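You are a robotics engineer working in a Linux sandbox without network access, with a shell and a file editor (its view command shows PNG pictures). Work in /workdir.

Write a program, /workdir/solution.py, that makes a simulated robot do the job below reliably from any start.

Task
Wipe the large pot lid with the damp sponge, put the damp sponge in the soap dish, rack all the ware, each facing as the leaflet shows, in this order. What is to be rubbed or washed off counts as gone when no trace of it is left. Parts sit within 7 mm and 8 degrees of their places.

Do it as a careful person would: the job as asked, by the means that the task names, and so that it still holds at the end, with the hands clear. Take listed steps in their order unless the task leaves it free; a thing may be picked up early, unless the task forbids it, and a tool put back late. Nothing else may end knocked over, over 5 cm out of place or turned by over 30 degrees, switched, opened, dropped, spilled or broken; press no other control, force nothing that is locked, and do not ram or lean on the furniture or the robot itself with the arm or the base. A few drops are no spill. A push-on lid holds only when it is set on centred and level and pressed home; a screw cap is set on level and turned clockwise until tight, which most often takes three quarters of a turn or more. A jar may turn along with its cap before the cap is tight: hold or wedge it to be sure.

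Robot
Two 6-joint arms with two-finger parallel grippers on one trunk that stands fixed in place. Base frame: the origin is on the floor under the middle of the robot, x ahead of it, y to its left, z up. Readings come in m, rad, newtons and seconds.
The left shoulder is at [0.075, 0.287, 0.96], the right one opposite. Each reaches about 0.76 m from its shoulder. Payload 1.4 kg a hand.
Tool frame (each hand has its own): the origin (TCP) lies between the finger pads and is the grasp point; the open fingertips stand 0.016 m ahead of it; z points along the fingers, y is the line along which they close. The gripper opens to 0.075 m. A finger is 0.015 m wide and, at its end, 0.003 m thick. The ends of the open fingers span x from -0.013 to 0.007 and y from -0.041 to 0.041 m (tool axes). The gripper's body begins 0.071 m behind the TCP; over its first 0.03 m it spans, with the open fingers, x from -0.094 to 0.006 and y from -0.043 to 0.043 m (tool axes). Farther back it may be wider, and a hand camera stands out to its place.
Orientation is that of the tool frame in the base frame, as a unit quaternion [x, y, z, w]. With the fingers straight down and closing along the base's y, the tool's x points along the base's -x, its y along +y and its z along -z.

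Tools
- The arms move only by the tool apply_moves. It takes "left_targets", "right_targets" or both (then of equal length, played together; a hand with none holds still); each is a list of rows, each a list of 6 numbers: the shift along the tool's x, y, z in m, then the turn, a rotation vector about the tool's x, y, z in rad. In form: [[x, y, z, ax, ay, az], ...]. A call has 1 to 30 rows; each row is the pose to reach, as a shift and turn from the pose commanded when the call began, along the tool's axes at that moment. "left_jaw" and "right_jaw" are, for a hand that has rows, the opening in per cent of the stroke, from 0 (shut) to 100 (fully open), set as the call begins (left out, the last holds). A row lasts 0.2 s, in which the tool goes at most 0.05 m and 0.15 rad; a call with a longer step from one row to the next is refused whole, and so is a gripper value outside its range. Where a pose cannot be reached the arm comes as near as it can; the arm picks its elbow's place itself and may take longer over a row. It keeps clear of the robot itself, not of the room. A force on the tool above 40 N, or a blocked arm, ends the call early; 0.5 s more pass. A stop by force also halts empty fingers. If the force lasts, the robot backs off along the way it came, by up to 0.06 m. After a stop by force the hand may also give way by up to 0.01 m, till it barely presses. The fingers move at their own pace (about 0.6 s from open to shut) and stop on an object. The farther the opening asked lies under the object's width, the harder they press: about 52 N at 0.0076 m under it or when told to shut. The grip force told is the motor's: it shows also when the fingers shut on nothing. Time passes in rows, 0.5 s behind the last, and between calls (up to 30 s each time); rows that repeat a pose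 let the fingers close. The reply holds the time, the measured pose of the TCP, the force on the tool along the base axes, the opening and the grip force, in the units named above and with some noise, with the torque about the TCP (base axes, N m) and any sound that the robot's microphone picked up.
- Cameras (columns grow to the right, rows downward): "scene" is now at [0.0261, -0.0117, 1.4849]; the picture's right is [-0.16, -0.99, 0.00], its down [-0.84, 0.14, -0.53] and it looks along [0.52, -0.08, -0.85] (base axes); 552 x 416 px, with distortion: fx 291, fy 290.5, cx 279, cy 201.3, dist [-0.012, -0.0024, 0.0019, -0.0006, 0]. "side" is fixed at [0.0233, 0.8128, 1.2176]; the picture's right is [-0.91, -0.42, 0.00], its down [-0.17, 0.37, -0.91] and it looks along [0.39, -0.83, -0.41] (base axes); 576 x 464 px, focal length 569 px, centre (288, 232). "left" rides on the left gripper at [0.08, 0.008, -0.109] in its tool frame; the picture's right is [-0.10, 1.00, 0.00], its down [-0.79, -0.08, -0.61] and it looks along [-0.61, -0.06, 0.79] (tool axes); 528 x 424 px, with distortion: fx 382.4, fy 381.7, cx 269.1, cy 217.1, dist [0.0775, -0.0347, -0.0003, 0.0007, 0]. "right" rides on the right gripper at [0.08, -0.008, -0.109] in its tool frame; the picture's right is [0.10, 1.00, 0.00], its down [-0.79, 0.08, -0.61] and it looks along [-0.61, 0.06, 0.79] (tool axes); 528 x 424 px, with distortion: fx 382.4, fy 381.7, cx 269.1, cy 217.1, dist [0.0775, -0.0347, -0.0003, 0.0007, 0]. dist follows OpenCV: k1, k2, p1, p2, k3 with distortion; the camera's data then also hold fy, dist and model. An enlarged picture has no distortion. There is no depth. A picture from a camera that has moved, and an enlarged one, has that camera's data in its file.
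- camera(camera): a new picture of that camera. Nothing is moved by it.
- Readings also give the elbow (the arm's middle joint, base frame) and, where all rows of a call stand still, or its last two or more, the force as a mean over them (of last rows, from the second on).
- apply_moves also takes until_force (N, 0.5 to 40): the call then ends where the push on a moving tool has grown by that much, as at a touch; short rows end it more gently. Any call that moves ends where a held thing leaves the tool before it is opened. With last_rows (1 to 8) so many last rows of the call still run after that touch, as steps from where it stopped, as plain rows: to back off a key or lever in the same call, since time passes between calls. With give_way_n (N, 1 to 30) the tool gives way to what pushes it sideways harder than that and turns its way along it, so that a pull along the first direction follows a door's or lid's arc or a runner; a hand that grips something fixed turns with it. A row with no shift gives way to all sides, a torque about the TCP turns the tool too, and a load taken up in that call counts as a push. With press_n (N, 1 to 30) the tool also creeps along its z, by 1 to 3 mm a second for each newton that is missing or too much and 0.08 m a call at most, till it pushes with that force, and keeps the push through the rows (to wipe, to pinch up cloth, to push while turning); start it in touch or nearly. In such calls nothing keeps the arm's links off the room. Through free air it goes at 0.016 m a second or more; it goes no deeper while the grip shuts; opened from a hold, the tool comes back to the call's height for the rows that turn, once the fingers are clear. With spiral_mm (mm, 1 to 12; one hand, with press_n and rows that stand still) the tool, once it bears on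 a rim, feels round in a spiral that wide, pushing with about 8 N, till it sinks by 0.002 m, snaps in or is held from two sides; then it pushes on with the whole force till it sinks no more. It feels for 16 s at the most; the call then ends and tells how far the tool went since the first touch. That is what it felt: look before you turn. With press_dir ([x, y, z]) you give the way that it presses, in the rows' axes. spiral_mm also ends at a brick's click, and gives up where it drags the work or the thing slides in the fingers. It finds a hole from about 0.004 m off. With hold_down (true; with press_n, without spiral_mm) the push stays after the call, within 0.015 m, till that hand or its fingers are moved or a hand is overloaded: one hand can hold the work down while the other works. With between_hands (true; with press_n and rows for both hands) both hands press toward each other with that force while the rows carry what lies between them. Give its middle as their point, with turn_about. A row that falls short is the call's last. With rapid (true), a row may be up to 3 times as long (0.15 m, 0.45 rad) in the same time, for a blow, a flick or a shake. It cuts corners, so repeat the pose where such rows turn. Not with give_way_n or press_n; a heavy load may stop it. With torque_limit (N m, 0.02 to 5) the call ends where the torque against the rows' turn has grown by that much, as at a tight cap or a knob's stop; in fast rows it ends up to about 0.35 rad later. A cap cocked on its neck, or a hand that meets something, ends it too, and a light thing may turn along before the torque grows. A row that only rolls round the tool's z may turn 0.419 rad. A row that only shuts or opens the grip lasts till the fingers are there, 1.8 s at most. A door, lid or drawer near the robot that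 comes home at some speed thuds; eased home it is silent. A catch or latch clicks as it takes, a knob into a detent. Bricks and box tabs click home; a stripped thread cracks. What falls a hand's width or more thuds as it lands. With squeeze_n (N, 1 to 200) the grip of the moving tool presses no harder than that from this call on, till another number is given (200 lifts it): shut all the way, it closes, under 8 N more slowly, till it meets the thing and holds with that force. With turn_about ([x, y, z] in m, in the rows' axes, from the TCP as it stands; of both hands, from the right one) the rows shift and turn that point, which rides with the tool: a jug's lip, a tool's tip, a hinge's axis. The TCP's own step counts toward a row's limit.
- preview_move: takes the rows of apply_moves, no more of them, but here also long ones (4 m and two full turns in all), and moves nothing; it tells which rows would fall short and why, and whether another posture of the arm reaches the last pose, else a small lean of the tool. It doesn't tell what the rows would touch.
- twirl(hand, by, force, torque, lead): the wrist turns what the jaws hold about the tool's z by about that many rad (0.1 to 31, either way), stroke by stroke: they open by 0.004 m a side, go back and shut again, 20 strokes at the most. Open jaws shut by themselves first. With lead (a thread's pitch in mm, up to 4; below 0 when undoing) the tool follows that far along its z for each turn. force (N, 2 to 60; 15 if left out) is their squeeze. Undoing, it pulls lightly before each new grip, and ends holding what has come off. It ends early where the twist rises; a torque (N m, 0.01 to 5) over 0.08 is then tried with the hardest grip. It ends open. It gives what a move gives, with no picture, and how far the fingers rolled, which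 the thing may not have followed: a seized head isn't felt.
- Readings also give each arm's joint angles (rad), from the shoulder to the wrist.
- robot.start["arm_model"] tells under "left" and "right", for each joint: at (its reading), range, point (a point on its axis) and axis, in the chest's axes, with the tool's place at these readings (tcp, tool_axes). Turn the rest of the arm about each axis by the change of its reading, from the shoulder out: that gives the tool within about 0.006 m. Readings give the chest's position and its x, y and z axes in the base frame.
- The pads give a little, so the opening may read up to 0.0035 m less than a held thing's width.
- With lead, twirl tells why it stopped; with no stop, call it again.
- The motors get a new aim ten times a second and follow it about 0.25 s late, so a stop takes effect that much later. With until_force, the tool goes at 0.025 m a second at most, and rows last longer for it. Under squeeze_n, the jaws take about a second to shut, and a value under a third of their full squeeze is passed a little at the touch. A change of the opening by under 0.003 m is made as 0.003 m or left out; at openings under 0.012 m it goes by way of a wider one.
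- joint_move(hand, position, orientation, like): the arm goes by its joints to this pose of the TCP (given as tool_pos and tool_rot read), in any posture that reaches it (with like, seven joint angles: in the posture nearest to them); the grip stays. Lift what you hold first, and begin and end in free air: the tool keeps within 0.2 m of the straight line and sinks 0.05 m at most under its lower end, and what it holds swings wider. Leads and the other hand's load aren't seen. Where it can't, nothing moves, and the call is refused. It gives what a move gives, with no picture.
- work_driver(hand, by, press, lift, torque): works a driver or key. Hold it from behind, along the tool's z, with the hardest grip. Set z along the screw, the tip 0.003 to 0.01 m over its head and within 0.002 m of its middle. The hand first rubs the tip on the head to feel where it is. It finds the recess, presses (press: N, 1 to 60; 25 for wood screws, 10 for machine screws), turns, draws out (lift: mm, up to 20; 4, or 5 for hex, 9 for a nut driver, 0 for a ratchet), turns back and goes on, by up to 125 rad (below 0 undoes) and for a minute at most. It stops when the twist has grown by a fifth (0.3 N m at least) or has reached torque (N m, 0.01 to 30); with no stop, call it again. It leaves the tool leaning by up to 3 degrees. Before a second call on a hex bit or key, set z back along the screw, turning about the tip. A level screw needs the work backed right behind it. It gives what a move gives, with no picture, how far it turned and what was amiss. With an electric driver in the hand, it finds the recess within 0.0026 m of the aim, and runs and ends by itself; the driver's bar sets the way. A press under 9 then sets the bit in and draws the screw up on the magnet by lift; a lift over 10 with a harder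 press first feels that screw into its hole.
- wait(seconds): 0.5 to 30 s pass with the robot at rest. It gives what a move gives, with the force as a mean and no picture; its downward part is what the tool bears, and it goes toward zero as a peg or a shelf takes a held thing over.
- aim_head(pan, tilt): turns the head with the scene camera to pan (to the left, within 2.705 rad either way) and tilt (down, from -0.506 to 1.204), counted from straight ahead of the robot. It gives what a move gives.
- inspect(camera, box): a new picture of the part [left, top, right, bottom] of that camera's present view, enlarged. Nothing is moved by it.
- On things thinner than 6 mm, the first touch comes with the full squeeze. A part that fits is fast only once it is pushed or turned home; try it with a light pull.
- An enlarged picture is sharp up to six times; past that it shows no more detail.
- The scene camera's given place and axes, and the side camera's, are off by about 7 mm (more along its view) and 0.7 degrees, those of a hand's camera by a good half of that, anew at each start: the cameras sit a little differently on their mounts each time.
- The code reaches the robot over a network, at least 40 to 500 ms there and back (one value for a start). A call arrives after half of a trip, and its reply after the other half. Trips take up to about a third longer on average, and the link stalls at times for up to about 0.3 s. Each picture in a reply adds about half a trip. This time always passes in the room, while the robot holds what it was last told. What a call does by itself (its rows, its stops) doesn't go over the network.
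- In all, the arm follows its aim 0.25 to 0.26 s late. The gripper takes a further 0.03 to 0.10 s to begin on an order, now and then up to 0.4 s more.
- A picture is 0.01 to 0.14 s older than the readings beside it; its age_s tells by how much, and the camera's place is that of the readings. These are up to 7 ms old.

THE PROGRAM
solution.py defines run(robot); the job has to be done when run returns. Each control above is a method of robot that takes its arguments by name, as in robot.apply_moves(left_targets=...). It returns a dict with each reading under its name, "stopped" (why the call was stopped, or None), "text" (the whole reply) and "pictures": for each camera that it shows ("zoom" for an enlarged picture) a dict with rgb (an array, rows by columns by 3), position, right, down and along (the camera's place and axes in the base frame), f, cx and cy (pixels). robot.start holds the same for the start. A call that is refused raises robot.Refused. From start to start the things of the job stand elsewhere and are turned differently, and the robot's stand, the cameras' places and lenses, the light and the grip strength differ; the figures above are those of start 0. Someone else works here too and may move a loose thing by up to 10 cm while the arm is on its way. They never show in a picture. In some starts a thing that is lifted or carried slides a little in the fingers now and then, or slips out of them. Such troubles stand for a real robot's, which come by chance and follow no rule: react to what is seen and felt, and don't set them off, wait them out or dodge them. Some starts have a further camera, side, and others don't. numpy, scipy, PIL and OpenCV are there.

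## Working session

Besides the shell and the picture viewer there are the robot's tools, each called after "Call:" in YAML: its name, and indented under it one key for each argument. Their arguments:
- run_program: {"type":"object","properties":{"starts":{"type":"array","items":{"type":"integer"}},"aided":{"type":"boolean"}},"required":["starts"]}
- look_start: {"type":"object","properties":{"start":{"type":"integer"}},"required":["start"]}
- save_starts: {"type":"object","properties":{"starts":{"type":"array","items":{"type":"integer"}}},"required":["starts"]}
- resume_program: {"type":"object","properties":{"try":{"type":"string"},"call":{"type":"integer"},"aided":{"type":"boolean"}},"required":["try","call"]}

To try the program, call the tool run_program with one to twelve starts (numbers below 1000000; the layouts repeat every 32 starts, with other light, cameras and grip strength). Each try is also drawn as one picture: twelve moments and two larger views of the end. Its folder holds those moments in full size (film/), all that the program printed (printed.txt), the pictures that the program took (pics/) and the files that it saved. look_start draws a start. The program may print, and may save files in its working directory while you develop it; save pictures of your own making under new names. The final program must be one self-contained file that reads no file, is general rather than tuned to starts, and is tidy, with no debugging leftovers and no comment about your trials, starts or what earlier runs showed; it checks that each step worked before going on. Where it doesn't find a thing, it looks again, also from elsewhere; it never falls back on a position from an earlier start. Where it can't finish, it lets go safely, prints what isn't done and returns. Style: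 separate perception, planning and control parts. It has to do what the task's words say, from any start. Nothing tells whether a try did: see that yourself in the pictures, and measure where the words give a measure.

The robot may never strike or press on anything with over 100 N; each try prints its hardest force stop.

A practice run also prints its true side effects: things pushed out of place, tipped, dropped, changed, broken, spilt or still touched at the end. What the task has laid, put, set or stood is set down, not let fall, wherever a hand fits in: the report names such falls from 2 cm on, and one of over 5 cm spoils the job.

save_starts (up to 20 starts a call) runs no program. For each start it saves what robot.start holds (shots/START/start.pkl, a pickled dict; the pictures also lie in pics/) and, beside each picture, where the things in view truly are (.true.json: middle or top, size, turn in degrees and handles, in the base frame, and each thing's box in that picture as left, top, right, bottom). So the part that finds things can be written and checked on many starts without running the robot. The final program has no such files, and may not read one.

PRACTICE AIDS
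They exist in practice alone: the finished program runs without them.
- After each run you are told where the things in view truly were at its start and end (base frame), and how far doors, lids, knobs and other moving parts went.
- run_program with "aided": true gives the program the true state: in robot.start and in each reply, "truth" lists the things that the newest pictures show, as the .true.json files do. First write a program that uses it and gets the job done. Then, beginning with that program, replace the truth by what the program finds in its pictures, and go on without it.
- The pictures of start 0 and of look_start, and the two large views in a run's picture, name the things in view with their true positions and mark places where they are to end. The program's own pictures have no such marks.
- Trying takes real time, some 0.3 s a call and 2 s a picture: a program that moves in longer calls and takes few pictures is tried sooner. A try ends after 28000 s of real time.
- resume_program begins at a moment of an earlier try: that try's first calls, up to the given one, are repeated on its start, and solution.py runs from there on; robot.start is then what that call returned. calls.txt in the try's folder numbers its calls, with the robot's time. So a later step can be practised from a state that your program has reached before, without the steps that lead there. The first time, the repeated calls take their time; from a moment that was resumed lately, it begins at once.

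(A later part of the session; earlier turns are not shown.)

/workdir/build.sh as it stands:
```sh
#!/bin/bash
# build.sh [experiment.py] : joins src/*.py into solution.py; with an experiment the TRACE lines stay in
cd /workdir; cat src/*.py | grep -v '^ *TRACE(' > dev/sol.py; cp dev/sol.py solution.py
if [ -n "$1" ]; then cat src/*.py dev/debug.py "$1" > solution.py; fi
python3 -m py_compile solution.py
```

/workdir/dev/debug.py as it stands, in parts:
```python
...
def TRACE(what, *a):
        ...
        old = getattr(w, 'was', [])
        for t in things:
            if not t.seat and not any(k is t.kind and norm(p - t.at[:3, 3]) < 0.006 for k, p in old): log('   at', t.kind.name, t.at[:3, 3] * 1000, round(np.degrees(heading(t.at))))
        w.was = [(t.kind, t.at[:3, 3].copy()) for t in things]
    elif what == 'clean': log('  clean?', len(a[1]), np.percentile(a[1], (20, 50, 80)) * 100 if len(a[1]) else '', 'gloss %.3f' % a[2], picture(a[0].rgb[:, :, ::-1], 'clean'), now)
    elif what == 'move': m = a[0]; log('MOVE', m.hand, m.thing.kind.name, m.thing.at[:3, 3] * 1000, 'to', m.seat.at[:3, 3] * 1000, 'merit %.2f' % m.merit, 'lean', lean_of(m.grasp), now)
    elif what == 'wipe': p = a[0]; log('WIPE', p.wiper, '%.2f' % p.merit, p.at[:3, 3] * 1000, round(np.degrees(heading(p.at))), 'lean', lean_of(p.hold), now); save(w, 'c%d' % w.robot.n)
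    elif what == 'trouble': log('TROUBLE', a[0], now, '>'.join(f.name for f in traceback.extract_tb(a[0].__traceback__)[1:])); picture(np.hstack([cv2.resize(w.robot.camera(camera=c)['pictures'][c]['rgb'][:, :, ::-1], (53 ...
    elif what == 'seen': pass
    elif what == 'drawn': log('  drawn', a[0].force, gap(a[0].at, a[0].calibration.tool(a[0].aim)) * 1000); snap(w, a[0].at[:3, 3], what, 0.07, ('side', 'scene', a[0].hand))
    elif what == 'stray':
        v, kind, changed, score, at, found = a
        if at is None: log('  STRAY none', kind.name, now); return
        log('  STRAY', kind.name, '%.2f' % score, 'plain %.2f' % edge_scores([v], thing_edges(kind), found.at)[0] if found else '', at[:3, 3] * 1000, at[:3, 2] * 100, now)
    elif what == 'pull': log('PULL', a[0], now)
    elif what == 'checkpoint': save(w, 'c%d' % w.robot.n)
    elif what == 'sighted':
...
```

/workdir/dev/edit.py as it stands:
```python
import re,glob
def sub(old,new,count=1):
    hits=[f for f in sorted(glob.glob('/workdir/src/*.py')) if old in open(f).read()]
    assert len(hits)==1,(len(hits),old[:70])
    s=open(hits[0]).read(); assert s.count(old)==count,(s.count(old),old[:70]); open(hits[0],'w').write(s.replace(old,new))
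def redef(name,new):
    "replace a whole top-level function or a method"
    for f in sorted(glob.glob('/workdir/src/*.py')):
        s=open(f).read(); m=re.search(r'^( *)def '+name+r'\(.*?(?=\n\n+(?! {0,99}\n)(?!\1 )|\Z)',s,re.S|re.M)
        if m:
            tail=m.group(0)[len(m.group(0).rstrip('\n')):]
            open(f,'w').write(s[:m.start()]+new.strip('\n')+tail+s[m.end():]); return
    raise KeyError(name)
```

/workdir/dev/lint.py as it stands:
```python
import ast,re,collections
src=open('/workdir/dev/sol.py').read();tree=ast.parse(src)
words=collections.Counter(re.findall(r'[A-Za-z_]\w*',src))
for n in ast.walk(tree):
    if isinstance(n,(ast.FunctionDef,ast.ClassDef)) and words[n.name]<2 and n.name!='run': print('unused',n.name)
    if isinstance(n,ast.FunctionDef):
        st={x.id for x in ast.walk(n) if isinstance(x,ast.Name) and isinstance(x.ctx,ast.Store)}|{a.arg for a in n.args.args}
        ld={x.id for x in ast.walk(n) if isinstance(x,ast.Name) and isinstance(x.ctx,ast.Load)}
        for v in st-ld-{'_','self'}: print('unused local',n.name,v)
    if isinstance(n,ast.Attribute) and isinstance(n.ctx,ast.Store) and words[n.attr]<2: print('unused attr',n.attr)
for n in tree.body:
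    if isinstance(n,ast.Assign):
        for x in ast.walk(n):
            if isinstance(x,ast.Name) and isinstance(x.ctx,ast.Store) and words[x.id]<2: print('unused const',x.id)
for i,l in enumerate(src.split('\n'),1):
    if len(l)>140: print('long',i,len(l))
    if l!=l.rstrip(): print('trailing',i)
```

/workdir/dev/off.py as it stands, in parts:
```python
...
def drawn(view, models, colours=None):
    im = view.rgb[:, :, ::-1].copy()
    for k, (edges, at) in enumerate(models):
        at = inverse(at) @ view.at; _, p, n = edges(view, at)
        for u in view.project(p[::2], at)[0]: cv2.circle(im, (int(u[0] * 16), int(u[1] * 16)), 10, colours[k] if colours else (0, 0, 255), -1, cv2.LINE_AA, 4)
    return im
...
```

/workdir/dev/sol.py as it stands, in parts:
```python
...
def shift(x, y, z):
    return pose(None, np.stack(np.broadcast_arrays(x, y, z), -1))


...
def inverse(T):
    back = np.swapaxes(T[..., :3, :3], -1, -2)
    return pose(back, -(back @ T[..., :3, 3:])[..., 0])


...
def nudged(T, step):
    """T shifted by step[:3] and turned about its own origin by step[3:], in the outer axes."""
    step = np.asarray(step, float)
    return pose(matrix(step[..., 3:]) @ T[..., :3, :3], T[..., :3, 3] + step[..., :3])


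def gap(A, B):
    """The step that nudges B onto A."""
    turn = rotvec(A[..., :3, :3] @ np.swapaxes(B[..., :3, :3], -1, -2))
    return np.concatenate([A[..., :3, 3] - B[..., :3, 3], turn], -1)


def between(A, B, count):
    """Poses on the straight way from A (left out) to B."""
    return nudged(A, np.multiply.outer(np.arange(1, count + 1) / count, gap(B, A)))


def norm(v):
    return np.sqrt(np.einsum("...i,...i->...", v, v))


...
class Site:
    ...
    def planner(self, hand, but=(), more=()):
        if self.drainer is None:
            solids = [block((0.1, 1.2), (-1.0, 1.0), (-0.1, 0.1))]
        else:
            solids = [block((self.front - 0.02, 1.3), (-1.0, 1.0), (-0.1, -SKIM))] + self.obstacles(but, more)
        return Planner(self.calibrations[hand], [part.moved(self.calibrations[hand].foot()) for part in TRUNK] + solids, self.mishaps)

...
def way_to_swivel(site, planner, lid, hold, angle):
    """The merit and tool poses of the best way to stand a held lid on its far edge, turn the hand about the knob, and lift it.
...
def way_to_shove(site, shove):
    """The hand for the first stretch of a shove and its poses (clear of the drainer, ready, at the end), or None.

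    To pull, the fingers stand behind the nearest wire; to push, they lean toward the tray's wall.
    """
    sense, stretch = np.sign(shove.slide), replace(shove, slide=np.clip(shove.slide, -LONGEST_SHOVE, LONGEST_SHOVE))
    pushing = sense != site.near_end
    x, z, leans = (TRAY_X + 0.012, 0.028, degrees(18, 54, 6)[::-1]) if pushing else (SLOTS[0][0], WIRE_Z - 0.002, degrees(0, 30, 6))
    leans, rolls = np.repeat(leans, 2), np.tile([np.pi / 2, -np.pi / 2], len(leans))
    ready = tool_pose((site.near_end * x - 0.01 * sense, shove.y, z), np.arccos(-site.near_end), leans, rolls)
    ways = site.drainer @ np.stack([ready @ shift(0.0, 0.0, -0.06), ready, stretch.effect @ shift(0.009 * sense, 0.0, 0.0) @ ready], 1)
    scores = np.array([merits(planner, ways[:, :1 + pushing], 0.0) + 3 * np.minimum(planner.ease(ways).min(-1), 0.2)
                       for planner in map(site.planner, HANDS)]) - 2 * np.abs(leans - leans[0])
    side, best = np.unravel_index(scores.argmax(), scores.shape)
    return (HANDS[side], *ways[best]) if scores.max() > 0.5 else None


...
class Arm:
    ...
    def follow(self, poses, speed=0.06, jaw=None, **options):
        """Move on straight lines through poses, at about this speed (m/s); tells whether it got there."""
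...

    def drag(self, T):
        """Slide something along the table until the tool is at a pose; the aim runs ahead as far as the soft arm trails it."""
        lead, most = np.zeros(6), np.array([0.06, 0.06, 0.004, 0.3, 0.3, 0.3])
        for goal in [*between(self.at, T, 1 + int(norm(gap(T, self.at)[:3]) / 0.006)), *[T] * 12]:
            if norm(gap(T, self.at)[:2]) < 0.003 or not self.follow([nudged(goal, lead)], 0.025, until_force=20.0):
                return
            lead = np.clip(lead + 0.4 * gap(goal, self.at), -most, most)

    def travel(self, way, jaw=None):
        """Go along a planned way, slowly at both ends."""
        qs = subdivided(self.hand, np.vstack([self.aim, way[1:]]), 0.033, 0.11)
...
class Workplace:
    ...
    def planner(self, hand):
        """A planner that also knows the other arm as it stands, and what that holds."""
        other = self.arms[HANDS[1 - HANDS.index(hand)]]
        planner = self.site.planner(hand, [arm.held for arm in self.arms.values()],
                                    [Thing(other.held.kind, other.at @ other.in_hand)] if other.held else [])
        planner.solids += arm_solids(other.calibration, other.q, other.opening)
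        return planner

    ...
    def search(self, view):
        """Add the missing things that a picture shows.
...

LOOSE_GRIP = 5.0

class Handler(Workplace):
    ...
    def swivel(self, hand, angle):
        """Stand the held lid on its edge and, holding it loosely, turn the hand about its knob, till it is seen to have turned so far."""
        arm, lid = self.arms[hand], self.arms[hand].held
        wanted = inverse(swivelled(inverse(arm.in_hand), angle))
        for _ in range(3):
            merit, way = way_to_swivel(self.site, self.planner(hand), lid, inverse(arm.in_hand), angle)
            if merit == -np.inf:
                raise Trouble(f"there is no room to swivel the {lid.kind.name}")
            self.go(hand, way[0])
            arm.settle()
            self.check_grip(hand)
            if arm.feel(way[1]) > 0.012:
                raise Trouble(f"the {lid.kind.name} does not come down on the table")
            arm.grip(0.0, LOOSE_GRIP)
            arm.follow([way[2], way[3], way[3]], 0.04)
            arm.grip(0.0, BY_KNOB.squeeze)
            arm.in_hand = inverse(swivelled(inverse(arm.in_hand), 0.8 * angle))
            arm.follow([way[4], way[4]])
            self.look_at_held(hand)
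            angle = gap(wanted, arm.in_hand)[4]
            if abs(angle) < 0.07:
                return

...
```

Call:
run_program:
  starts: [50,21,18,16]
  aided: true

```text
start 50: the program ran to its end; ended at 1734 s after 1339 calls; force stops 0; side effects: none; picture: runs/051_start50/film.png
truly, at the start (base frame, m): 
truly, at the end (base frame, m): damp sponge middle [0.361, 0.047, 0.76]; large pot lid middle [0.522, -0.13, 0.84], turned -74.0 degrees; soap dish top [0.361, 0.044, 0.744], turned -89.0 degrees; dish drainer middle [0.617, -0.011, 0.773], turned 90.0 degrees; small pot lid middle [0.582, -0.131, 0.826], turned 87.0 degrees; steel snack plate middle [0.734, -0.131, 0.827], turned 75.0 degrees; steel snack plate middle [0.684, -0.131, 0.827], turned -85.0 degrees; steel snack plate middle [0.634, -0.131, 0.827], turned -130.0 degrees; steel tea tumbler middle [0.619, 0.086, 0.799], turned 26.0 degrees; steel tea tumbler middle [0.615, 0.013, 0.799], turned 77.0 degrees; steel tea tumbler middle [0.618, 0.166, 0.799], turned 92.0 degrees; steel chutney bowl middle [0.707, 0.01, 0.774], turned -152.0 degrees; steel chutney bowl middle [0.711, 0.165, 0.774], turned -149.0 degrees; steel chutney bowl middle [0.711, 0.087, 0.774], turned 137.0 degrees; cutlery cup middle [0.525, 0.09, 0.801], turned -12.0 degrees
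Trouble: the large lid is not where it was.
Trouble: the small lid is not where it was.
undone: []

start 21: the program ran to its end; ended at 1707 s after 997 calls; force stops 0; side effects: none; picture: runs/051_start21/film.png
truly, at the start (base frame, m): 
truly, at the end (base frame, m): damp sponge middle [0.438, 0.03, 0.76]; large pot lid middle [0.763, 0.14, 0.841], turned -38.0 degrees; soap dish top [0.438, 0.025, 0.744], turned -91.0 degrees; dish drainer middle [0.675, 0.016, 0.773], turned -87.0 degrees; small pot lid middle [0.703, 0.138, 0.826], turned 135.0 degrees; steel snack plate middle [0.602, 0.132, 0.828], turned 103.0 degrees; steel snack plate middle [0.651, 0.135, 0.828], turned -93.0 degrees; steel snack plate middle [0.552, 0.129, 0.828], turned -98.0 degrees; steel tea tumbler middle [0.679, -0.006, 0.799], turned 98.0 degrees; steel tea tumbler middle [0.684, -0.083, 0.799], turned 151.0 degrees; steel tea tumbler middle [0.689, -0.16, 0.799], turned 95.0 degrees; steel chutney bowl middle [0.597, -0.165, 0.774], turned 90.0 degrees; steel chutney bowl middle [0.587, -0.009, 0.774], turned 33.0 degrees; steel chutney bowl middle [0.593, -0.088, 0.774], turned 83.0 degrees; cutlery cup middle [0.773, -0.078, 0.801], turned 84.0 degrees
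Trouble: the fingers do not get round the plate.
Trouble: the fingers do not get round the plate.
Trouble: the plate is not where it was.
undone: []

start 18: the program ran to its end; ended at 1747 s after 1200 calls; force stops 1, the hardest at 40 N; side effects: none; picture: runs/051_start18/film.png
truly, at the start (base frame, m): 
truly, at the end (base frame, m): damp sponge middle [0.36, 0.048, 0.76]; large pot lid middle [0.526, -0.129, 0.84], turned 89.0 degrees; soap dish top [0.361, 0.044, 0.744], turned -89.0 degrees; dish drainer middle [0.62, -0.009, 0.773], turned 90.0 degrees; small pot lid middle [0.586, -0.129, 0.826], turned -49.0 degrees; steel snack plate middle [0.687, -0.129, 0.827], turned 85.0 degrees; steel snack plate middle [0.738, -0.129, 0.827], turned -82.0 degrees; steel snack plate middle [0.638, -0.129, 0.827], turned -105.0 degrees; steel tea tumbler middle [0.623, 0.091, 0.799], turned 32.0 degrees; steel tea tumbler middle [0.623, 0.015, 0.799], turned 84.0 degrees; steel tea tumbler middle [0.623, 0.167, 0.799], turned 95.0 degrees; steel chutney bowl middle [0.715, 0.166, 0.774], turned -30.0 degrees; steel chutney bowl middle [0.713, 0.09, 0.774], turned -174.0 degrees; steel chutney bowl middle [0.714, 0.012, 0.774], turned -126.0 degrees; cutlery cup middle [0.527, 0.089, 0.801], turned -11.0 degrees
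Trouble: the right arm was stopped on its way.
undone: []

start 16: the program ran to its end; ended at 901 s after 769 calls; force stops 0; side effects: none; picture: runs/051_start16/film.png
truly, at the start (base frame, m): 
truly, at the end (base frame, m): damp sponge middle [0.442, -0.064, 0.76]; large pot lid middle [0.744, 0.022, 0.841], turned 97.0 degrees; soap dish top [0.441, -0.066, 0.744], turned -91.0 degrees; dish drainer middle [0.661, -0.106, 0.773], turned -85.0 degrees; small pot lid middle [0.685, 0.017, 0.826], turned 67.0 degrees; steel snack plate middle [0.633, 0.012, 0.828], turned 99.0 degrees; steel snack plate middle [0.583, 0.008, 0.828], turned -83.0 degrees; steel snack plate middle [0.534, 0.003, 0.827], turned -129.0 degrees; steel tea tumbler middle [0.672, -0.202, 0.799], turned -168.0 degrees; steel tea tumbler middle [0.678, -0.28, 0.799], turned 105.0 degrees; steel tea tumbler middle [0.665, -0.126, 0.799], turned 95.0 degrees; steel chutney bowl middle [0.574, -0.135, 0.774], turned -146.0 degrees; steel chutney bowl middle [0.58, -0.211, 0.774], turned 117.0 degrees; steel chutney bowl middle [0.585, -0.29, 0.774], turned -110.0 degrees; cutlery cup middle [0.762, -0.197, 0.801], turned 56.0 degrees
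undone: []
```

```bash
cd /workdir; cp -r src dev/src_051; for s in 18 50 21 16; do echo "== $s"; grep -E "PULL|drawn|TROUBLE|swivelled|END|MOVE.*(lid|plate)|above 40|fit held .*lid" runs/051_start$s/log.txt | cut -c1-135 | sed 's/np.float64//g' | if [ $s = 16 ]; then grep -E "PULL|drawn|END"; else cat; fi; done
```

```text
== 18
PULL Shove(y=0.17, slide=(0.08688747169171783)) t 276 c153 w345 p50
  drawn [10.2  0.5  8.9] [  58.2    9.7    7.5   25.7 -240.3   57.1]
PULL Shove(y=0.11, slide=(0.04720940036099636)) t 338 c194 w424 p64
  drawn [11.7  1.9 17.4] [  65.3   11.3    6.4   24.7 -273.7   78. ]
PULL Shove(y=0.17, slide=(0.008366811062574121)) t 407 c240 w504 p74
  drawn [13.6 -1.9 10.2] [  45.6   -6.8    2.5  -49.  -196.5   51.8]
MOVE right plate [ 641.5 -359.2    0. ] to [ 653.7 -160.3   88.7] merit 1.87 lean 63 t 460 c278 w561 p80
TROUBLE the right arm was stopped on its way t 632 c382 w750 p104 <lambda>>rack_one>carry>put>go>travel
MOVE left large lid [418.2 353.3   0. ] to [371.5 264.3   0. ] merit 3.00 lean 35 t 1134 c729 w1336 p180
   fit held large lid 0.80 [ -0.9  -0.1  -1.1 -20.1  12.7  -3.2] d077
MOVE right large lid [372.2 263.5   0. ] to [ 420.8 -101.   104. ] merit 1.59 lean 52 t 1198 c776 w1410 p186
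   fit held large lid 0.71 [   2.    -0.4    3.3    2.2 -113.6   -5.1] d085
  swivelled large lid open 28.7 F [ 1.  -0.6 -1.9] miss [-3.4  3.   0.4 17.9 13.4  1.1] ['253.3'] t 1261 c809 w1476 p187
   fit held large lid 0.75 [  -1.3   -0.8    3.9   -4.8 -116.     8.5] d088
  swivelled large lid open 28.7 F [ 0.5 -0.1 -2.1] miss [-4.   0.5 -0.4  3.6 11.3 -6.8] ['166.7'] t 1280 c827 w1504 p187
   fit held large lid 0.72 [ -0.1   0.    2.   -3.1 -68.9   4.3] d091
  swivelled large lid open 28.7 F [-0.5  0.2 -2.1] miss [-0.8  0.7  0.1  1.6  0.4  0.4] ['102.3'] t 1297 c844 w1530 p188
   fit held large lid 0.73 [-0.3  0.   0.  -5.3 -5.1  1.8] d092
MOVE left small lid [646.  328.6   0. ] to [360.2 224.3   0. ] merit 2.22 lean 35 t 1329 c886 w1588 p192
   fit held small lid 0.66 [-1.9  0.3  0.5 -2.2 -8.5  0.4] d102
MOVE right small lid [362.8 224.3   0. ] to [ 479.9 -116.    89. ] merit 0.31 lean 58 t 1383 c932 w1649 p197
   fit held small lid 0.71 [ -0.1   0.1  -3.6   1.6 -24.5 -12.2] d110
  swivelled small lid open 28.7 F [-1.1 -0.9 -2.4] miss [-2.5  1.1  0.1  8.8 14.  -2.6] ['164.1'] t 1442 c964 w1715 p198
   fit held small lid 0.85 [-0.1 -0.8 -0.6 -0.6 51.2 -4.5] d113
  swivelled small lid open 28.7 F [ 0.2  0.2 -2. ] miss [-3.9  0.1  0.2 -3.9  6.8 -7.5] ['-18.4'] t 1460 c981 w1740 p199
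   fit held small lid 0.61 [-0.  -0.1  0.1  2.6 -0.6  0.5] d114
MOVE right plate [ 484.  -554.4   -0. ] to [ 556.3 -135.5   88.7] merit 2.24 lean 63 t 1488 c1020 w1802 p202
MOVE left plate [634.2 517.9  -0. ] to [ 440.  -415.7    0. ] merit 2.14 lean 63 t 1543 c1060 w1877 p211
MOVE right plate [ 445.6 -418.1   -0. ] to [ 604.7 -148.4   88.7] merit 2.24 lean 63 t 1616 c1107 w1964 p219
PULL Shove(y=(0.19), slide=(-0.07200468652274633)) t 1679 c1152 w2046 p221
  drawn [-1.1 -0.6 -0.2] [-13.1  -8.9 -17.4 -34.8  86.   -7.9]
END [] t 1736.5 wall 2245
== 50
PULL Shove(y=0.17, slide=(0.0869360882634412)) t 282 c182 w357 p50
  drawn [11.5  1.6  6.9] [  60.1   10.5    8.1   27.6 -250.    56.1]
PULL Shove(y=0.11, slide=(0.046510165948875325)) t 343 c227 w432 p63
  drawn [16.2  2.7 13.9] [  63.5    9.4    5.6    8.2 -274.5   76.5]
PULL Shove(y=0.17, slide=(0.005825329551763965)) t 408 c276 w511 p73
  drawn [10.1 -2.9 12.6] [  47.2   -3.7    3.7  -40.9 -212.    48.1]
MOVE left large lid [409.9 358.9   0. ] to [364.  270.4   0. ] merit 3.00 lean 35 t 1014 c727 w1210 p162
TROUBLE the large lid is not where it was t 1035 c735 w1224 p163 <lambda>>rack_one>carry>take>grasp>look_closely
MOVE left large lid [448.4 444.9   0. ] to [364.  270.4   0. ] merit 3.00 lean 35 t 1048 c758 w1250 p169
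   fit held large lid 0.77 [  1.    0.2  -1.2   6.  -42.1   0.7] d072
MOVE right large lid [364.  271.5   0. ] to [415.5 -97.3 104. ] merit 1.59 lean 52 t 1100 c802 w1319 p175
   fit held large lid 0.66 [ 0.6 -0.5 -1.2 -9.2 42.  11.7] d080
  swivelled large lid open 28.9 F [-0.4  0.7 -2.7] miss [-4.   2.5 -1.  14.6 16.   0.9] ['97.6'] t 1156 c831 w1378 p176
   fit held large lid 0.65 [ -0.4   0.    1.1  -3.6 -51.4   3.8] d083
  swivelled large lid open 28.9 F [-0.1 -0.2 -1.3] miss [-0.4  0.5 -0.5 -1.   2.2 -2.7] ['70.9'] t 1170 c847 w1402 p177
   fit held large lid 0.60 [-1.6 -0.1  1.5  1.   0.5  7.3] d086
  swivelled large lid open 28.9 F [ 0.2  0.1 -1. ] miss [ -0.9   0.2  -2.3   4.6   2.2 -10.2] ['13.8'] t 1183 c862 w1424 p177
   fit held large lid 0.69 [  1.5  -0.7  -1.   -0.2  -6.3 -12.2] d087
MOVE left small lid [637.5 334.6   0. ] to [ 392.7 -329.6    0. ] merit 1.72 lean 58 t 1212 c907 w1476 p182
TROUBLE the small lid is not where it was t 1231 c914 w1486 p182 <lambda>>rack_one>carry>take>grasp>look_closely
MOVE left small lid [637.5 334.6   0. ] to [ 392.7 -329.6    0. ] merit 1.72 lean 58 t 1241 c936 w1505 p186
   fit held small lid 0.43 [ -7.7  -0.1   4.7   2.8 -92.8  -0.3] d101
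MOVE right small lid [ 387.5 -328.     0. ] to [ 474.7 -111.8   89. ] merit 0.26 lean 58 t 1304 c986 w1589 p191
   fit held small lid 0.65 [ 3.2 -0.1 -4.1 -2.9 23.6 -4.6] d109
  swivelled small lid open 28.7 F [ 0.7 -0.4 -0.5] miss [-2.1  0.2 -0.3 -0.8  2.4  2.4] ['116.0'] t 1361 c1021 w1647 p192
   fit held small lid 0.65 [-0.2  0.   0.  -3.2  5.8  1.7] d112
  swivelled small lid open 28.7 F [ 0.7 -0.1 -2. ] miss [-1.2 -0.4 -0.6  3.1  4.   9.3] ['17.4'] t 1379 c1036 w1677 p193
   fit held small lid 0.69 [ 0.2  0.  -0.2 -5.8 -1.1  0.4] d113
MOVE right plate [ 477.4 -548.1   -0. ] to [ 551.2 -130.5   88.7] merit 2.24 lean 63 t 1409 c1081 w1732 p196
MOVE right plate [ 634.6 -353.3   -0. ] to [ 599.8 -142.7   88.7] merit 2.24 lean 63 t 1460 c1124 w1799 p199
MOVE left plate [625.4 523.9  -0. ] to [ 432.5 -329.6    0. ] merit 2.08 lean 63 t 1551 c1200 w1925 p203
MOVE right plate [ 439.8 -332.8   -0. ] to [ 648.4 -154.9   88.7] merit 2.00 lean 63 t 1611 c1241 w1992 p207
PULL Shove(y=(0.19), slide=(-0.07059793055210704)) t 1668 c1289 w2074 p209
  drawn [-17.6   0.8   8.1] [-15.4  -4.  -19.6 -19.2  91.4 -28.1]
END [] t 1722.8 wall 2276
== 21
PULL Shove(y=0.065, slide=(-0.037977103833815196)) t 176 c80 w213 p22
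  drawn [ 9.5 -3.4  7.3] [  41.5  -11.8   15.3  -39.8 -171.9  -23.5]
PULL Shove(y=0.065, slide=(-0.0076019652445450114)) t 242 c117 w285 p32
  drawn [ 7.3 -1.9  8.5] [  28.    -3.3   12.8   -9.9 -128.9  -14.3]
MOVE left large lid [448.3 382.8   0. ] to [776.5 151.  104. ] merit 2.31 lean 39 t 303 c150 w344 p36
   fit held large lid 0.68 [ -1.3   0.8  -0.8  -2.8 -12.8  -1.4] d011
MOVE left small lid [697.5 344.6   0. ] to [554.6 420.    0. ] merit 2.11 lean 45 t 379 c202 w432 p41
   fit held small lid 0.46 [  1.5  -0.    3.6 -20.4 -59.8   5.9] d021
MOVE left small lid [558.3 418.6   0. ] to [715.6 147.   89. ] merit 2.31 lean 39 t 440 c243 w497 p45
   fit held small lid 0.55 [-1.1 -0.4 -1.9 -4.4 -7.5 -1. ] d027
MOVE left plate [558.9 584.3  -0. ] to [586.8 138.4  88.7] merit 2.11 lean 63 t 521 c296 w596 p53
MOVE right plate [ 694.4 -549.2    0. ] to [536.7 135.1  88.7] merit 2.22 lean 63 t 592 c334 w675 p60
TROUBLE the fingers do not get round the plate t 661 c369 w722 p60 <lambda>>rack_one>carry>take>grasp
MOVE right plate [ 709.4 -554.8    0. ] to [536.7 135.1  88.7] merit 2.22 lean 63 t 675 c386 w749 p67
TROUBLE the fingers do not get round the plate t 745 c421 w796 p68 <lambda>>rack_one>carry>take>grasp
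MOVE right plate [ 725.8 -562.     0. ] to [536.7 135.1  88.7] merit 2.22 lean 63 t 759 c438 w823 p74
TROUBLE the plate is not where it was t 826 c474 w882 p75 <lambda>>rack_one>carry>take>grasp>look_closely
MOVE right plate [ 721.7 -560.8    0. ] to [536.7 135.1  88.7] merit 2.22 lean 63 t 841 c491 w906 p81
MOVE right plate [ 767.2 -339.9    0. ] to [394.3 380.    0. ] merit 2.15 lean 63 t 1151 c668 w1265 p107
MOVE left plate [391.6 381.2  -0. ] to [637.  141.8  88.7] merit 1.47 lean 63 t 1324 c776 w1467 p116
END [] t 1696.5 wall 1937
== 16
PULL Shove(y=0.065, slide=(-0.037955605339359225)) t 165 c100 w203 p24
  drawn [11.   2.8  4.3] [  40.4   16.1   17.    54.8 -176.8   30.2]
END [] t 892.6 wall 1209
```

```bash
cd /workdir && grep -B9 -A14 "TROUBLE" runs/051_start18/log.txt | cut -c1-190; echo; grep -A42 "MOVE right plate \[ 694.4" runs/051_start21/log.txt | cut -c1-150 | grep -v SAVED; grep -A12 "MOVE right plate \[ 721.7" runs/051_start21/log.txt | cut -c1-150
```

```text
   fit ated cutlery cup 0.82 [-2.  -0.   1.1 -6.8 22.7  6.8] d027
survey seated 14  d028 drainer [-92.    2.3] 165.7 t 594 c366 w717 p98
SAVED c366 call 366 t 594.0 wall 718
MOVE right bowl [ 499.9 -417.9   -0. ] to [332.3 -95.7   0. ] merit 2.94 lean 10 t 594 c366 w724 p104
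   fit ying bowl 0.80 [ 2.3  0.7 -2.7 -4.1  3.8 -0. ] d029
   fit ying bowl 0.72 [-0.7 -1.3  0.3  1.   2.3  0. ] d030
  shut bowl open 64.0 F [ 0.1 -0.2  0.1] miss [-0.4  0.1 -1.3  0.7  0.3 -0.5] [] t 626 c379 w745 p104
  lifted bowl open 64.0 F [-0.1  0.  -1.7] miss [-3.7  0.7 -3.   3.7 14.  -1.6] [] t 630 c381 w748 p104
  call 382 apply_moves t 631.5 stopped in row 6 (right hand): the held thing left the tool; the commanded  []
TROUBLE the right arm was stopped on its way t 632 c382 w750 p104 <lambda>>rack_one>carry>put>go>travel
  STRAY bowl 0.79 plain 0.79 [ 442.5 -398.3   -0.3] [  0.9   1.1 100. ] t 644 c402 w772 p110
survey seated 14  d032 drainer [-92.    2.3] 165.7 t 644 c402 w772 p110
   at bowl [ 442.5 -398.    -0. ] 0
SAVED c402 call 402 t 644.2 wall 772
MOVE right bowl [ 480.1 -316.7   -0. ] to [332.3 -95.7   0. ] merit 2.94 lean 10 t 644 c402 w781 p116
   fit ying bowl 0.78 [ 2.1  0.6 -3.8  1.7  1.3  0. ] d033
   fit ying bowl 0.59 [ 0.   0.   0.7 -1.2 -3.5  0. ] d034
  shut bowl open 63.0 F [-1.1 -0.3  0.4] miss [-1.9  0.2  0.7 -2.4 13.7  0.7] [] t 675 c412 w800 p116
  lifted bowl open 63.0 F [-0.5 -0.9 -0.5] miss [-2.  -0.2 -0.5 -2.3 15.  -1.3] [] t 678 c414 w803 p117
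  hover bowl open 61.9 F [ 0.   0.2 -0.2] miss [-0.2 -0.3  2.  -2.6  2.7  2.5] [] t 682 c415 w809 p117
   fit held bowl 0.77 [ -1.8   0.    0.6  -5.  -28.1   0.2] d035
  in bowl open 61.9 F [0.6 0.6 0.1] miss [-1.  -0.5  0.9 -2.7  6.1 -2.4] ['1.4'] t 689 c422 w818 p117
  out bowl open 68.9 F [-0.4 -0.4 -0.6] miss [-1.7 -0.1 -0.7 -2.4  7.8 -3.1] [] t 692 c424 w820 p117
survey seated 14  d036 drainer [-92.    2.3] 165.7 t 698 c437 w834 p120

MOVE right plate [ 694.4 -549.2    0. ] to [536.7 135.1  88.7] merit 2.22 lean 63 t 592 c334 w675 p60
   fit ying plate 0.82 [-2.8  0.5  3.  -2.  -2.2 -0. ] d040
   fit ying plate 0.88 [-0.7  0.8  2.9  0.1 -2.1  0. ] d041
  shut plate open 4.5 F [ 1.8  0.3 -0.8] miss [  2.8  -1.1   7.8  -7.1 -22.4  -1. ] [] t 631 c349 w698 p60
   fit ying plate 0.88 [ 3.  -0.  -0.5  1.2  1.4  0. ] d042
  shut plate open 4.4 F [-0.8  1.1  3. ] miss [  3.5  -0.5   4.7  -8.7 -18.2   1.9] [] t 646 c359 w710 p60
   fit ying plate 0.87 [ 5.3 -2.3  0.6  0.7 -0.1 -0. ] d043
  shut plate open 4.4 F [-1.3  0.9  2. ] miss [  2.   -1.7   4.2  -9.7 -17.5   0.4] [] t 660 c368 w721 p60
TROUBLE the fingers do not get round the plate t 661 c369 w722 p60 <lambda>>rack_one>carry>take>grasp
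  STRAY plate 0.33 plain 0.77 [ 720.5 -552.1   -0.3] [  2.2  -0.5 100. ] t 675 c386 w745 p64
survey seated 14  d045 drainer [-33.9   2.3] 3.8 t 675 c386 w745 p64
   at plate [ 709.4 -554.8    0. ] 0
MOVE right plate [ 709.4 -554.8    0. ] to [536.7 135.1  88.7] merit 2.22 lean 63 t 675 c386 w749 p67
   fit ying plate 0.81 [-1.5  4.   3.2 -0.1 -2.3 -0. ] d046
   fit ying plate 0.88 [-1.3 -1.3  0.5 -0.3  1.6  0. ] d047
  shut plate open 4.8 F [0.6 0.2 1.7] miss [  4.5  -2.1   8.  -13.  -36.5  -4.6] [] t 708 c395 w766 p67
   fit ying plate 0.88 [ 4.2 -4.9  3.4 -1.3 -3.4  0. ] d048
  shut plate open 3.5 F [-1.8  0.3  1.6] miss [ 1.5 -1.2  2.2 -3.3 -2.2  0.3] [] t 721 c404 w777 p68
   fit ying plate 0.88 [ 5.5 -3.4 -4.5  2.7  8.2 -0. ] d049
  shut plate open 5.0 F [0.  0.  0.4] miss [  5.6  -1.8  13.1 -16.  -51.    0.1] [] t 744 c420 w795 p68
TROUBLE the fingers do not get round the plate t 745 c421 w796 p68 <lambda>>rack_one>carry>take>grasp
survey seated 14  d051 drainer [-33.9   2.3] 3.8 t 759 c438 w820 p71
   at plate [ 725.8 -562.     0. ] 0
MOVE right plate [ 725.8 -562.     0. ] to [536.7 135.1  88.7] merit 2.22 lean 63 t 759 c438 w823 p74
   fit ying plate 0.83 [ 0.3  2.5  1.7 -2.2 -4.1  0. ] d052
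   fit ying plate 0.88 [-6.1 -0.5  2.4 -1.7 -3.7  0. ] d053
  shut plate open 6.0 F [-2.8 -0.2  2.2] miss [  1.4  -3.    5.7 -10.1 -23.6 -14. ] [] t 796 c451 w844 p74
  lifted plate open 4.6 F [ 3.6  0.1 -2.4] miss [ -5.6  -1.3  -8.8   4.4  22.  -13.7] [] t 799 c453 w849 p74
  hover plate open 4.6 F [ 1.4 -0.1 -2.6] miss [ -4.7  -1.3  -6.7   6.6  16.4 -10. ] [] t 801 c454 w851 p74
   fit held plate 0.40 [-1.1  0.   2.4 -0.2 -2.6  0. ] d054
  in plate open 4.6 F [-2.8 -0.2  0.4] miss [ 1.4 -1.   2.6 -6.6 -9.2 -2.3] ['3.1'] t 810 c461 w865 p75
  in plate open 6.4 F [-3.3  0.4  2. ] miss [  2.9  -2.    7.5 -13.5 -23.4  -7.3] ['8.3'] t 813 c463 w869 p75
  out plate open 13.3 F [ 2.6  0.3 -0.7] miss [ 0.9 -2.8  3.5 -8.8 -2.4 -3.5] [] t 818 c468 w875 p75
   fit ying plate 0.81 [ 4.2  3.1  1.9  3.5 -2.9 -0. ] d056
   fit ying plate 0.87 [-7.8 -1.7 -2.7 -3.2  3.4 -0. ] d057
TROUBLE the plate is not where it was t 826 c474 w882 p75 <lambda>>rack_one>carry>take>grasp>look_closely
survey seated 14  d059 drainer [-33.9   2.3] 3.8 t 841 c491 w902 p77
MOVE right plate [ 721.7 -560.8    0. ] to [536.7 135.1  88.7] merit 2.22 lean 63 t 841 c491 w906 p81
   fit ying plate 0.83 [-1.1  3.3  3.2 -2.  -2.9 -0. ] d060
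   fit ying plate 0.87 [-2.8 -4.3 -1.1  2.2 -0.1 -0. ] d061
MOVE right plate [ 721.7 -560.8    0. ] to [536.7 135.1  88.7] merit 2.22 lean 63 t 841 c491 w906 p81
   fit ying plate 0.83 [-1.1  3.3  3.2 -2.  -2.9 -0. ] d060
   fit ying plate 0.87 [-2.8 -4.3 -1.1  2.2 -0.1 -0. ] d061
  shut plate open 5.9 F [-0.2 -0.4  0.4] miss [  2.6  -1.5   6.9 -14.6 -28.1  -5. ] [] t 874 c502 w926 p81
  lifted plate open 4.7 F [ 2.3 -1.  -1.7] miss [-5.6 -0.8 -6.7  0.6 21.7 -9.1] [] t 879 c504 w931 p81
  hover plate open 4.7 F [ 1.3 -0.6 -1.8] miss [-4.5  0.5 -7.6  8.8 20.1 -6.6] [] t 881 c505 w934 p81
   fit held plate 0.47 [ -2.    0.    0.8  -0.1 -55.2   0. ] d062
  in plate open 4.7 F [-2.4  0.6  0.1] miss [ 0.  -0.2  1.1 -1.3 -5.1 -6. ] ['1.1'] t 888 c511 w946 p81
  in plate open 6.0 F [-2.2  0.4  1.4] miss [  2.6  -1.5   7.8 -11.1 -29.7  -9. ] ['8.4'] t 893 c513 w951 p81
  out plate open 13.0 F [ 0.7 -1.  -0.7] miss [  0.9  -1.2   3.4 -10.9 -10.4  -4.7] [] t 898 c518 w959 p81
   fit ying plate 0.82 [-1.5 -1.4  2.  -0.8 -2.3  0. ] d064
   fit ying plate 0.89 [-2.1 -2.7 -1.4  0.6  1.5 -0. ] d065
  shut plate open 5.7 F [ 0.6  0.4 -0.2] miss [  2.3  -2.    7.6  -5.8 -29.  -11.7] [] t 918 c531 w975 p82
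```

```bash
cd /workdir && grep -A8 "PULL Shove(y=np" runs/051_start18/log.txt | cut -c1-220;  grep -A8 "PULL Shove(y=np" runs/051_start50/log.txt | cut -c1-220; a=$(ls runs/051_start18/*drawn.jpg | tail -1); b=$(ls runs/051_start50/*drawn.jpg | tail -1); python3 -c "
import cv2,numpy as np,sys,glob
ims=[cv2.imread(f) for f in ['$a','$b',sorted(glob.glob('runs/051_start18/*drawn.jpg'))[1],glob.glob('runs/051_start18/*end.jpg')[0]]]
ims=[np.hstack([i,np.zeros((400,1500-i.shape[1],3),np.uint8)]) for i in ims]
cv2.imwrite('pics/m.png',cv2.resize(np.vstack(ims),None,fx=.8,fy=.8,interpolation=cv2.INTER_AREA))"
```

```text
PULL Shove(y=np.float64(0.19), slide=np.float64(-0.07200468652274633)) t 1679 c1152 w2046 p221
  call 1178 apply_moves t 1722.1 stopped in row 2 (right hand): the force on the tool passed its limit at 40 []
  drawn [-1.1 -0.6 -0.2] [-13.1  -8.9 -17.4 -34.8  86.   -7.9]
survey seated 14  d138 drainer [-37.2  -5.1] 179.6 t 1736 c1198 w2240 p228
SAVED c1198 call 1198 t 1736.5 wall 2240
END [] t 1736.5 wall 2245
PULL Shove(y=np.float64(0.19), slide=np.float64(-0.07059793055210704)) t 1668 c1289 w2074 p209
  drawn [-17.6   0.8   8.1] [-15.4  -4.  -19.6 -19.2  91.4 -28.1]
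survey seated 14  d144 drainer [-40.4  -6.7] 179.5 t 1723 c1337 w2270 p217
SAVED c1337 call 1337 t 1722.8 wall 2270
END [] t 1722.8 wall 2276
```

View /workdir/pics/m.png

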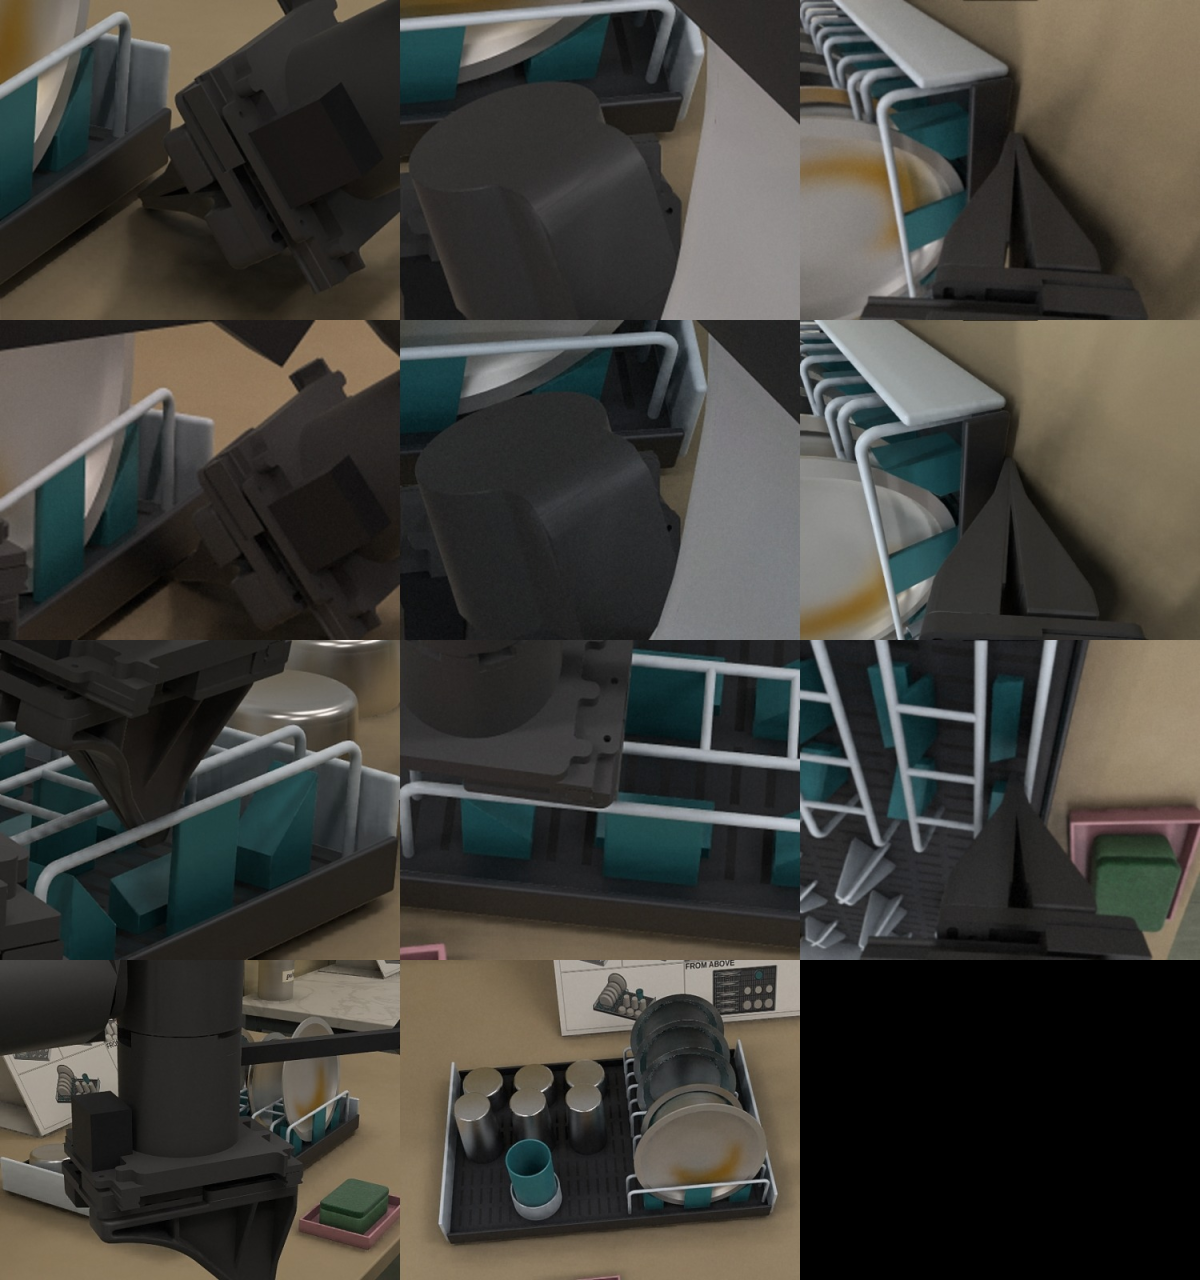

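```bash
cd /workdir/dev && cat > e.py <<'EOF'
from edit import *
redef('drag','''
    def drag(self, T):
        """Slide something along the table until the tool is at a pose; the aim runs ahead as far as the soft arm trails it."""
        lead, least, most = np.zeros(6), [-0.06, -0.06, -0.01, -0.3, -0.3, -0.3], [0.06, 0.06, 0.04, 0.3, 0.3, 0.3]
        for goal in [*between(self.at, T, 1 + int(norm(gap(T, self.at)[:3]) / 0.006)), *[T] * 12]:
            if norm(gap(T, self.at)[:2]) < 0.003 or norm(self.force) > 27.0 or not self.follow([nudged(goal, lead)], 0.025, until_force=15.0):
                return
            TRACE("dragged", self, goal)
            lead = np.clip(lead + 0.4 * gap(goal, self.at), least, most)
''')
sub("stretch.effect @ shift(0.009 * sense, 0.0, 0.0) @ ready","stretch.effect @ shift(0.009 * sense, 0.0, 0.003) @ ready")
sub("way_to_swivel(self.site, self.planner(hand), lid, inverse(arm.in_hand), angle)","way_to_swivel(self.site, self.planner(hand), lid, inverse(arm.in_hand), angle + WRIST_PLAY * np.sign(angle))")
sub("inverse(arm.in_hand), 0.8 * angle))","inverse(arm.in_hand), 0.9 * angle))")
sub("LOOSE_GRIP = 5.0","LOOSE_GRIP, WRIST_PLAY = 5.0, 0.06")
EOF
python3 e.py && sed -i "s/^    elif what == 'seen': pass/    elif what == 'seen': pass\n    elif what == 'dragged': log('    dragged', a[0].force, gap(a[0].at, a[1]) * 1000, a[0].at[:3, 3] * 1000)/" debug.py && cd .. && ./build.sh && python3 dev/lint.py; cd dev && export OMP_NUM_THREADS=1 && (timeout 570 python3 dry.py all $(seq 0 15) > /tmp/a.txt & timeout 570 python3 dry.py all 16 17 $(seq 19 31) > /tmp/b.txt; wait; cat /tmp/a.txt /tmp/b.txt | python3 -c "
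import sys,re
for l in sys.stdin:
    t=l.split();low=[x for x in t if re.search(r':[lr](-?\d\.\d)',x) and float(re.search(r':[lr](-?\d\.\d)',x).group(1))<1.3]
    print(t[0],[x for x in t if 'SHOVE' in x or '/9' in x and 'lid' in x],low,t[-2:])")
```

```text
long 1898 142
0 [] [] ['ok', '66s']
1 [] [] ['ok', '34s']
2 [] [] ['ok', '22s']
3 [] [] ['ok', '22s']
4 [] [] ['ok', '46s']
5 [] [] ['ok', '45s']
6 ['SHOVE-10,65l/12'] ['cutl:r0.9'] ['ok', '13s']
7 [] [] ['ok', '22s']
8 [] [] ['ok', '40s']
9 [] [] ['ok', '49s']
10 [] [] ['ok', '40s']
11 [] [] ['ok', '39s']
12 ['SHOVE-31,65l/18'] [] ['ok', '22s']
13 [] [] ['ok', '18s']
14 [] [] ['ok', '45s']
15 [] [] ['ok', '29s']
16 ['SHOVE-38,110r/30'] [] ['ok', '32s']
17 [] [] ['ok', '44s']
19 [] [] ['ok', '52s']
20 [] [] ['ok', '37s']
21 ['SHOVE-31,65l/18'] ['cutl:r1.2', 'plat:l0.7'] ['ok', '35s']
22 [] [] ['ok', '49s']
23 ['SHOVE-10,110l/6'] [] ['ok', '10s']
24 [] [] ['ok', '38s']
25 [] [] ['ok', '15s']
26 [] [] ['ok', '39s']
27 [] [] ['ok', '39s']
28 [] [] ['ok', '16s']
29 [] [] ['ok', '24s']
30 [] [] ['ok', '9s']
31 [] [] ['ok', '5s']
```

```bash
cd /workdir/dev && cat > e.py <<'EOF'
from edit import *
sub('''            if norm(gap(T, self.at)[:2]) < 0.003 or norm(self.force) > 27.0 or not self.follow([nudged(goal, lead)], 0.025, until_force=15.0):
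''','''            there, stuck = norm(gap(T, self.at)[:2]) < 0.003, norm(self.force) > 27.0
            if there or stuck or not self.follow([nudged(goal, lead)], 0.025, until_force=15.0):
''')
EOF
python3 e.py && cd .. && ./build.sh dev/full.py && python3 dev/lint.py; cat dev/full.py dev/sm.sh
```

```text
def run(robot):
    w = begin(robot); guarded(w, w.do)
#!/bin/bash
# summary of a batch
for d in /workdir/runs/$1_*; do echo "== ${d##*/}"; grep -hE "^(TROUBLE|CRASH|END|PULL P)|NOT SEATED|MISSING" $d/log.txt | sed -E 's/ w[0-9]+ p[0-9]+//; s/ t [0-9]+ / /; s/ <lambda>>rack_one>carry>/ /; s/ drainer.*\] -?[0-9.]+//' | uniq | cut -c1-${2:-120} | head -${3:-9}; done
```

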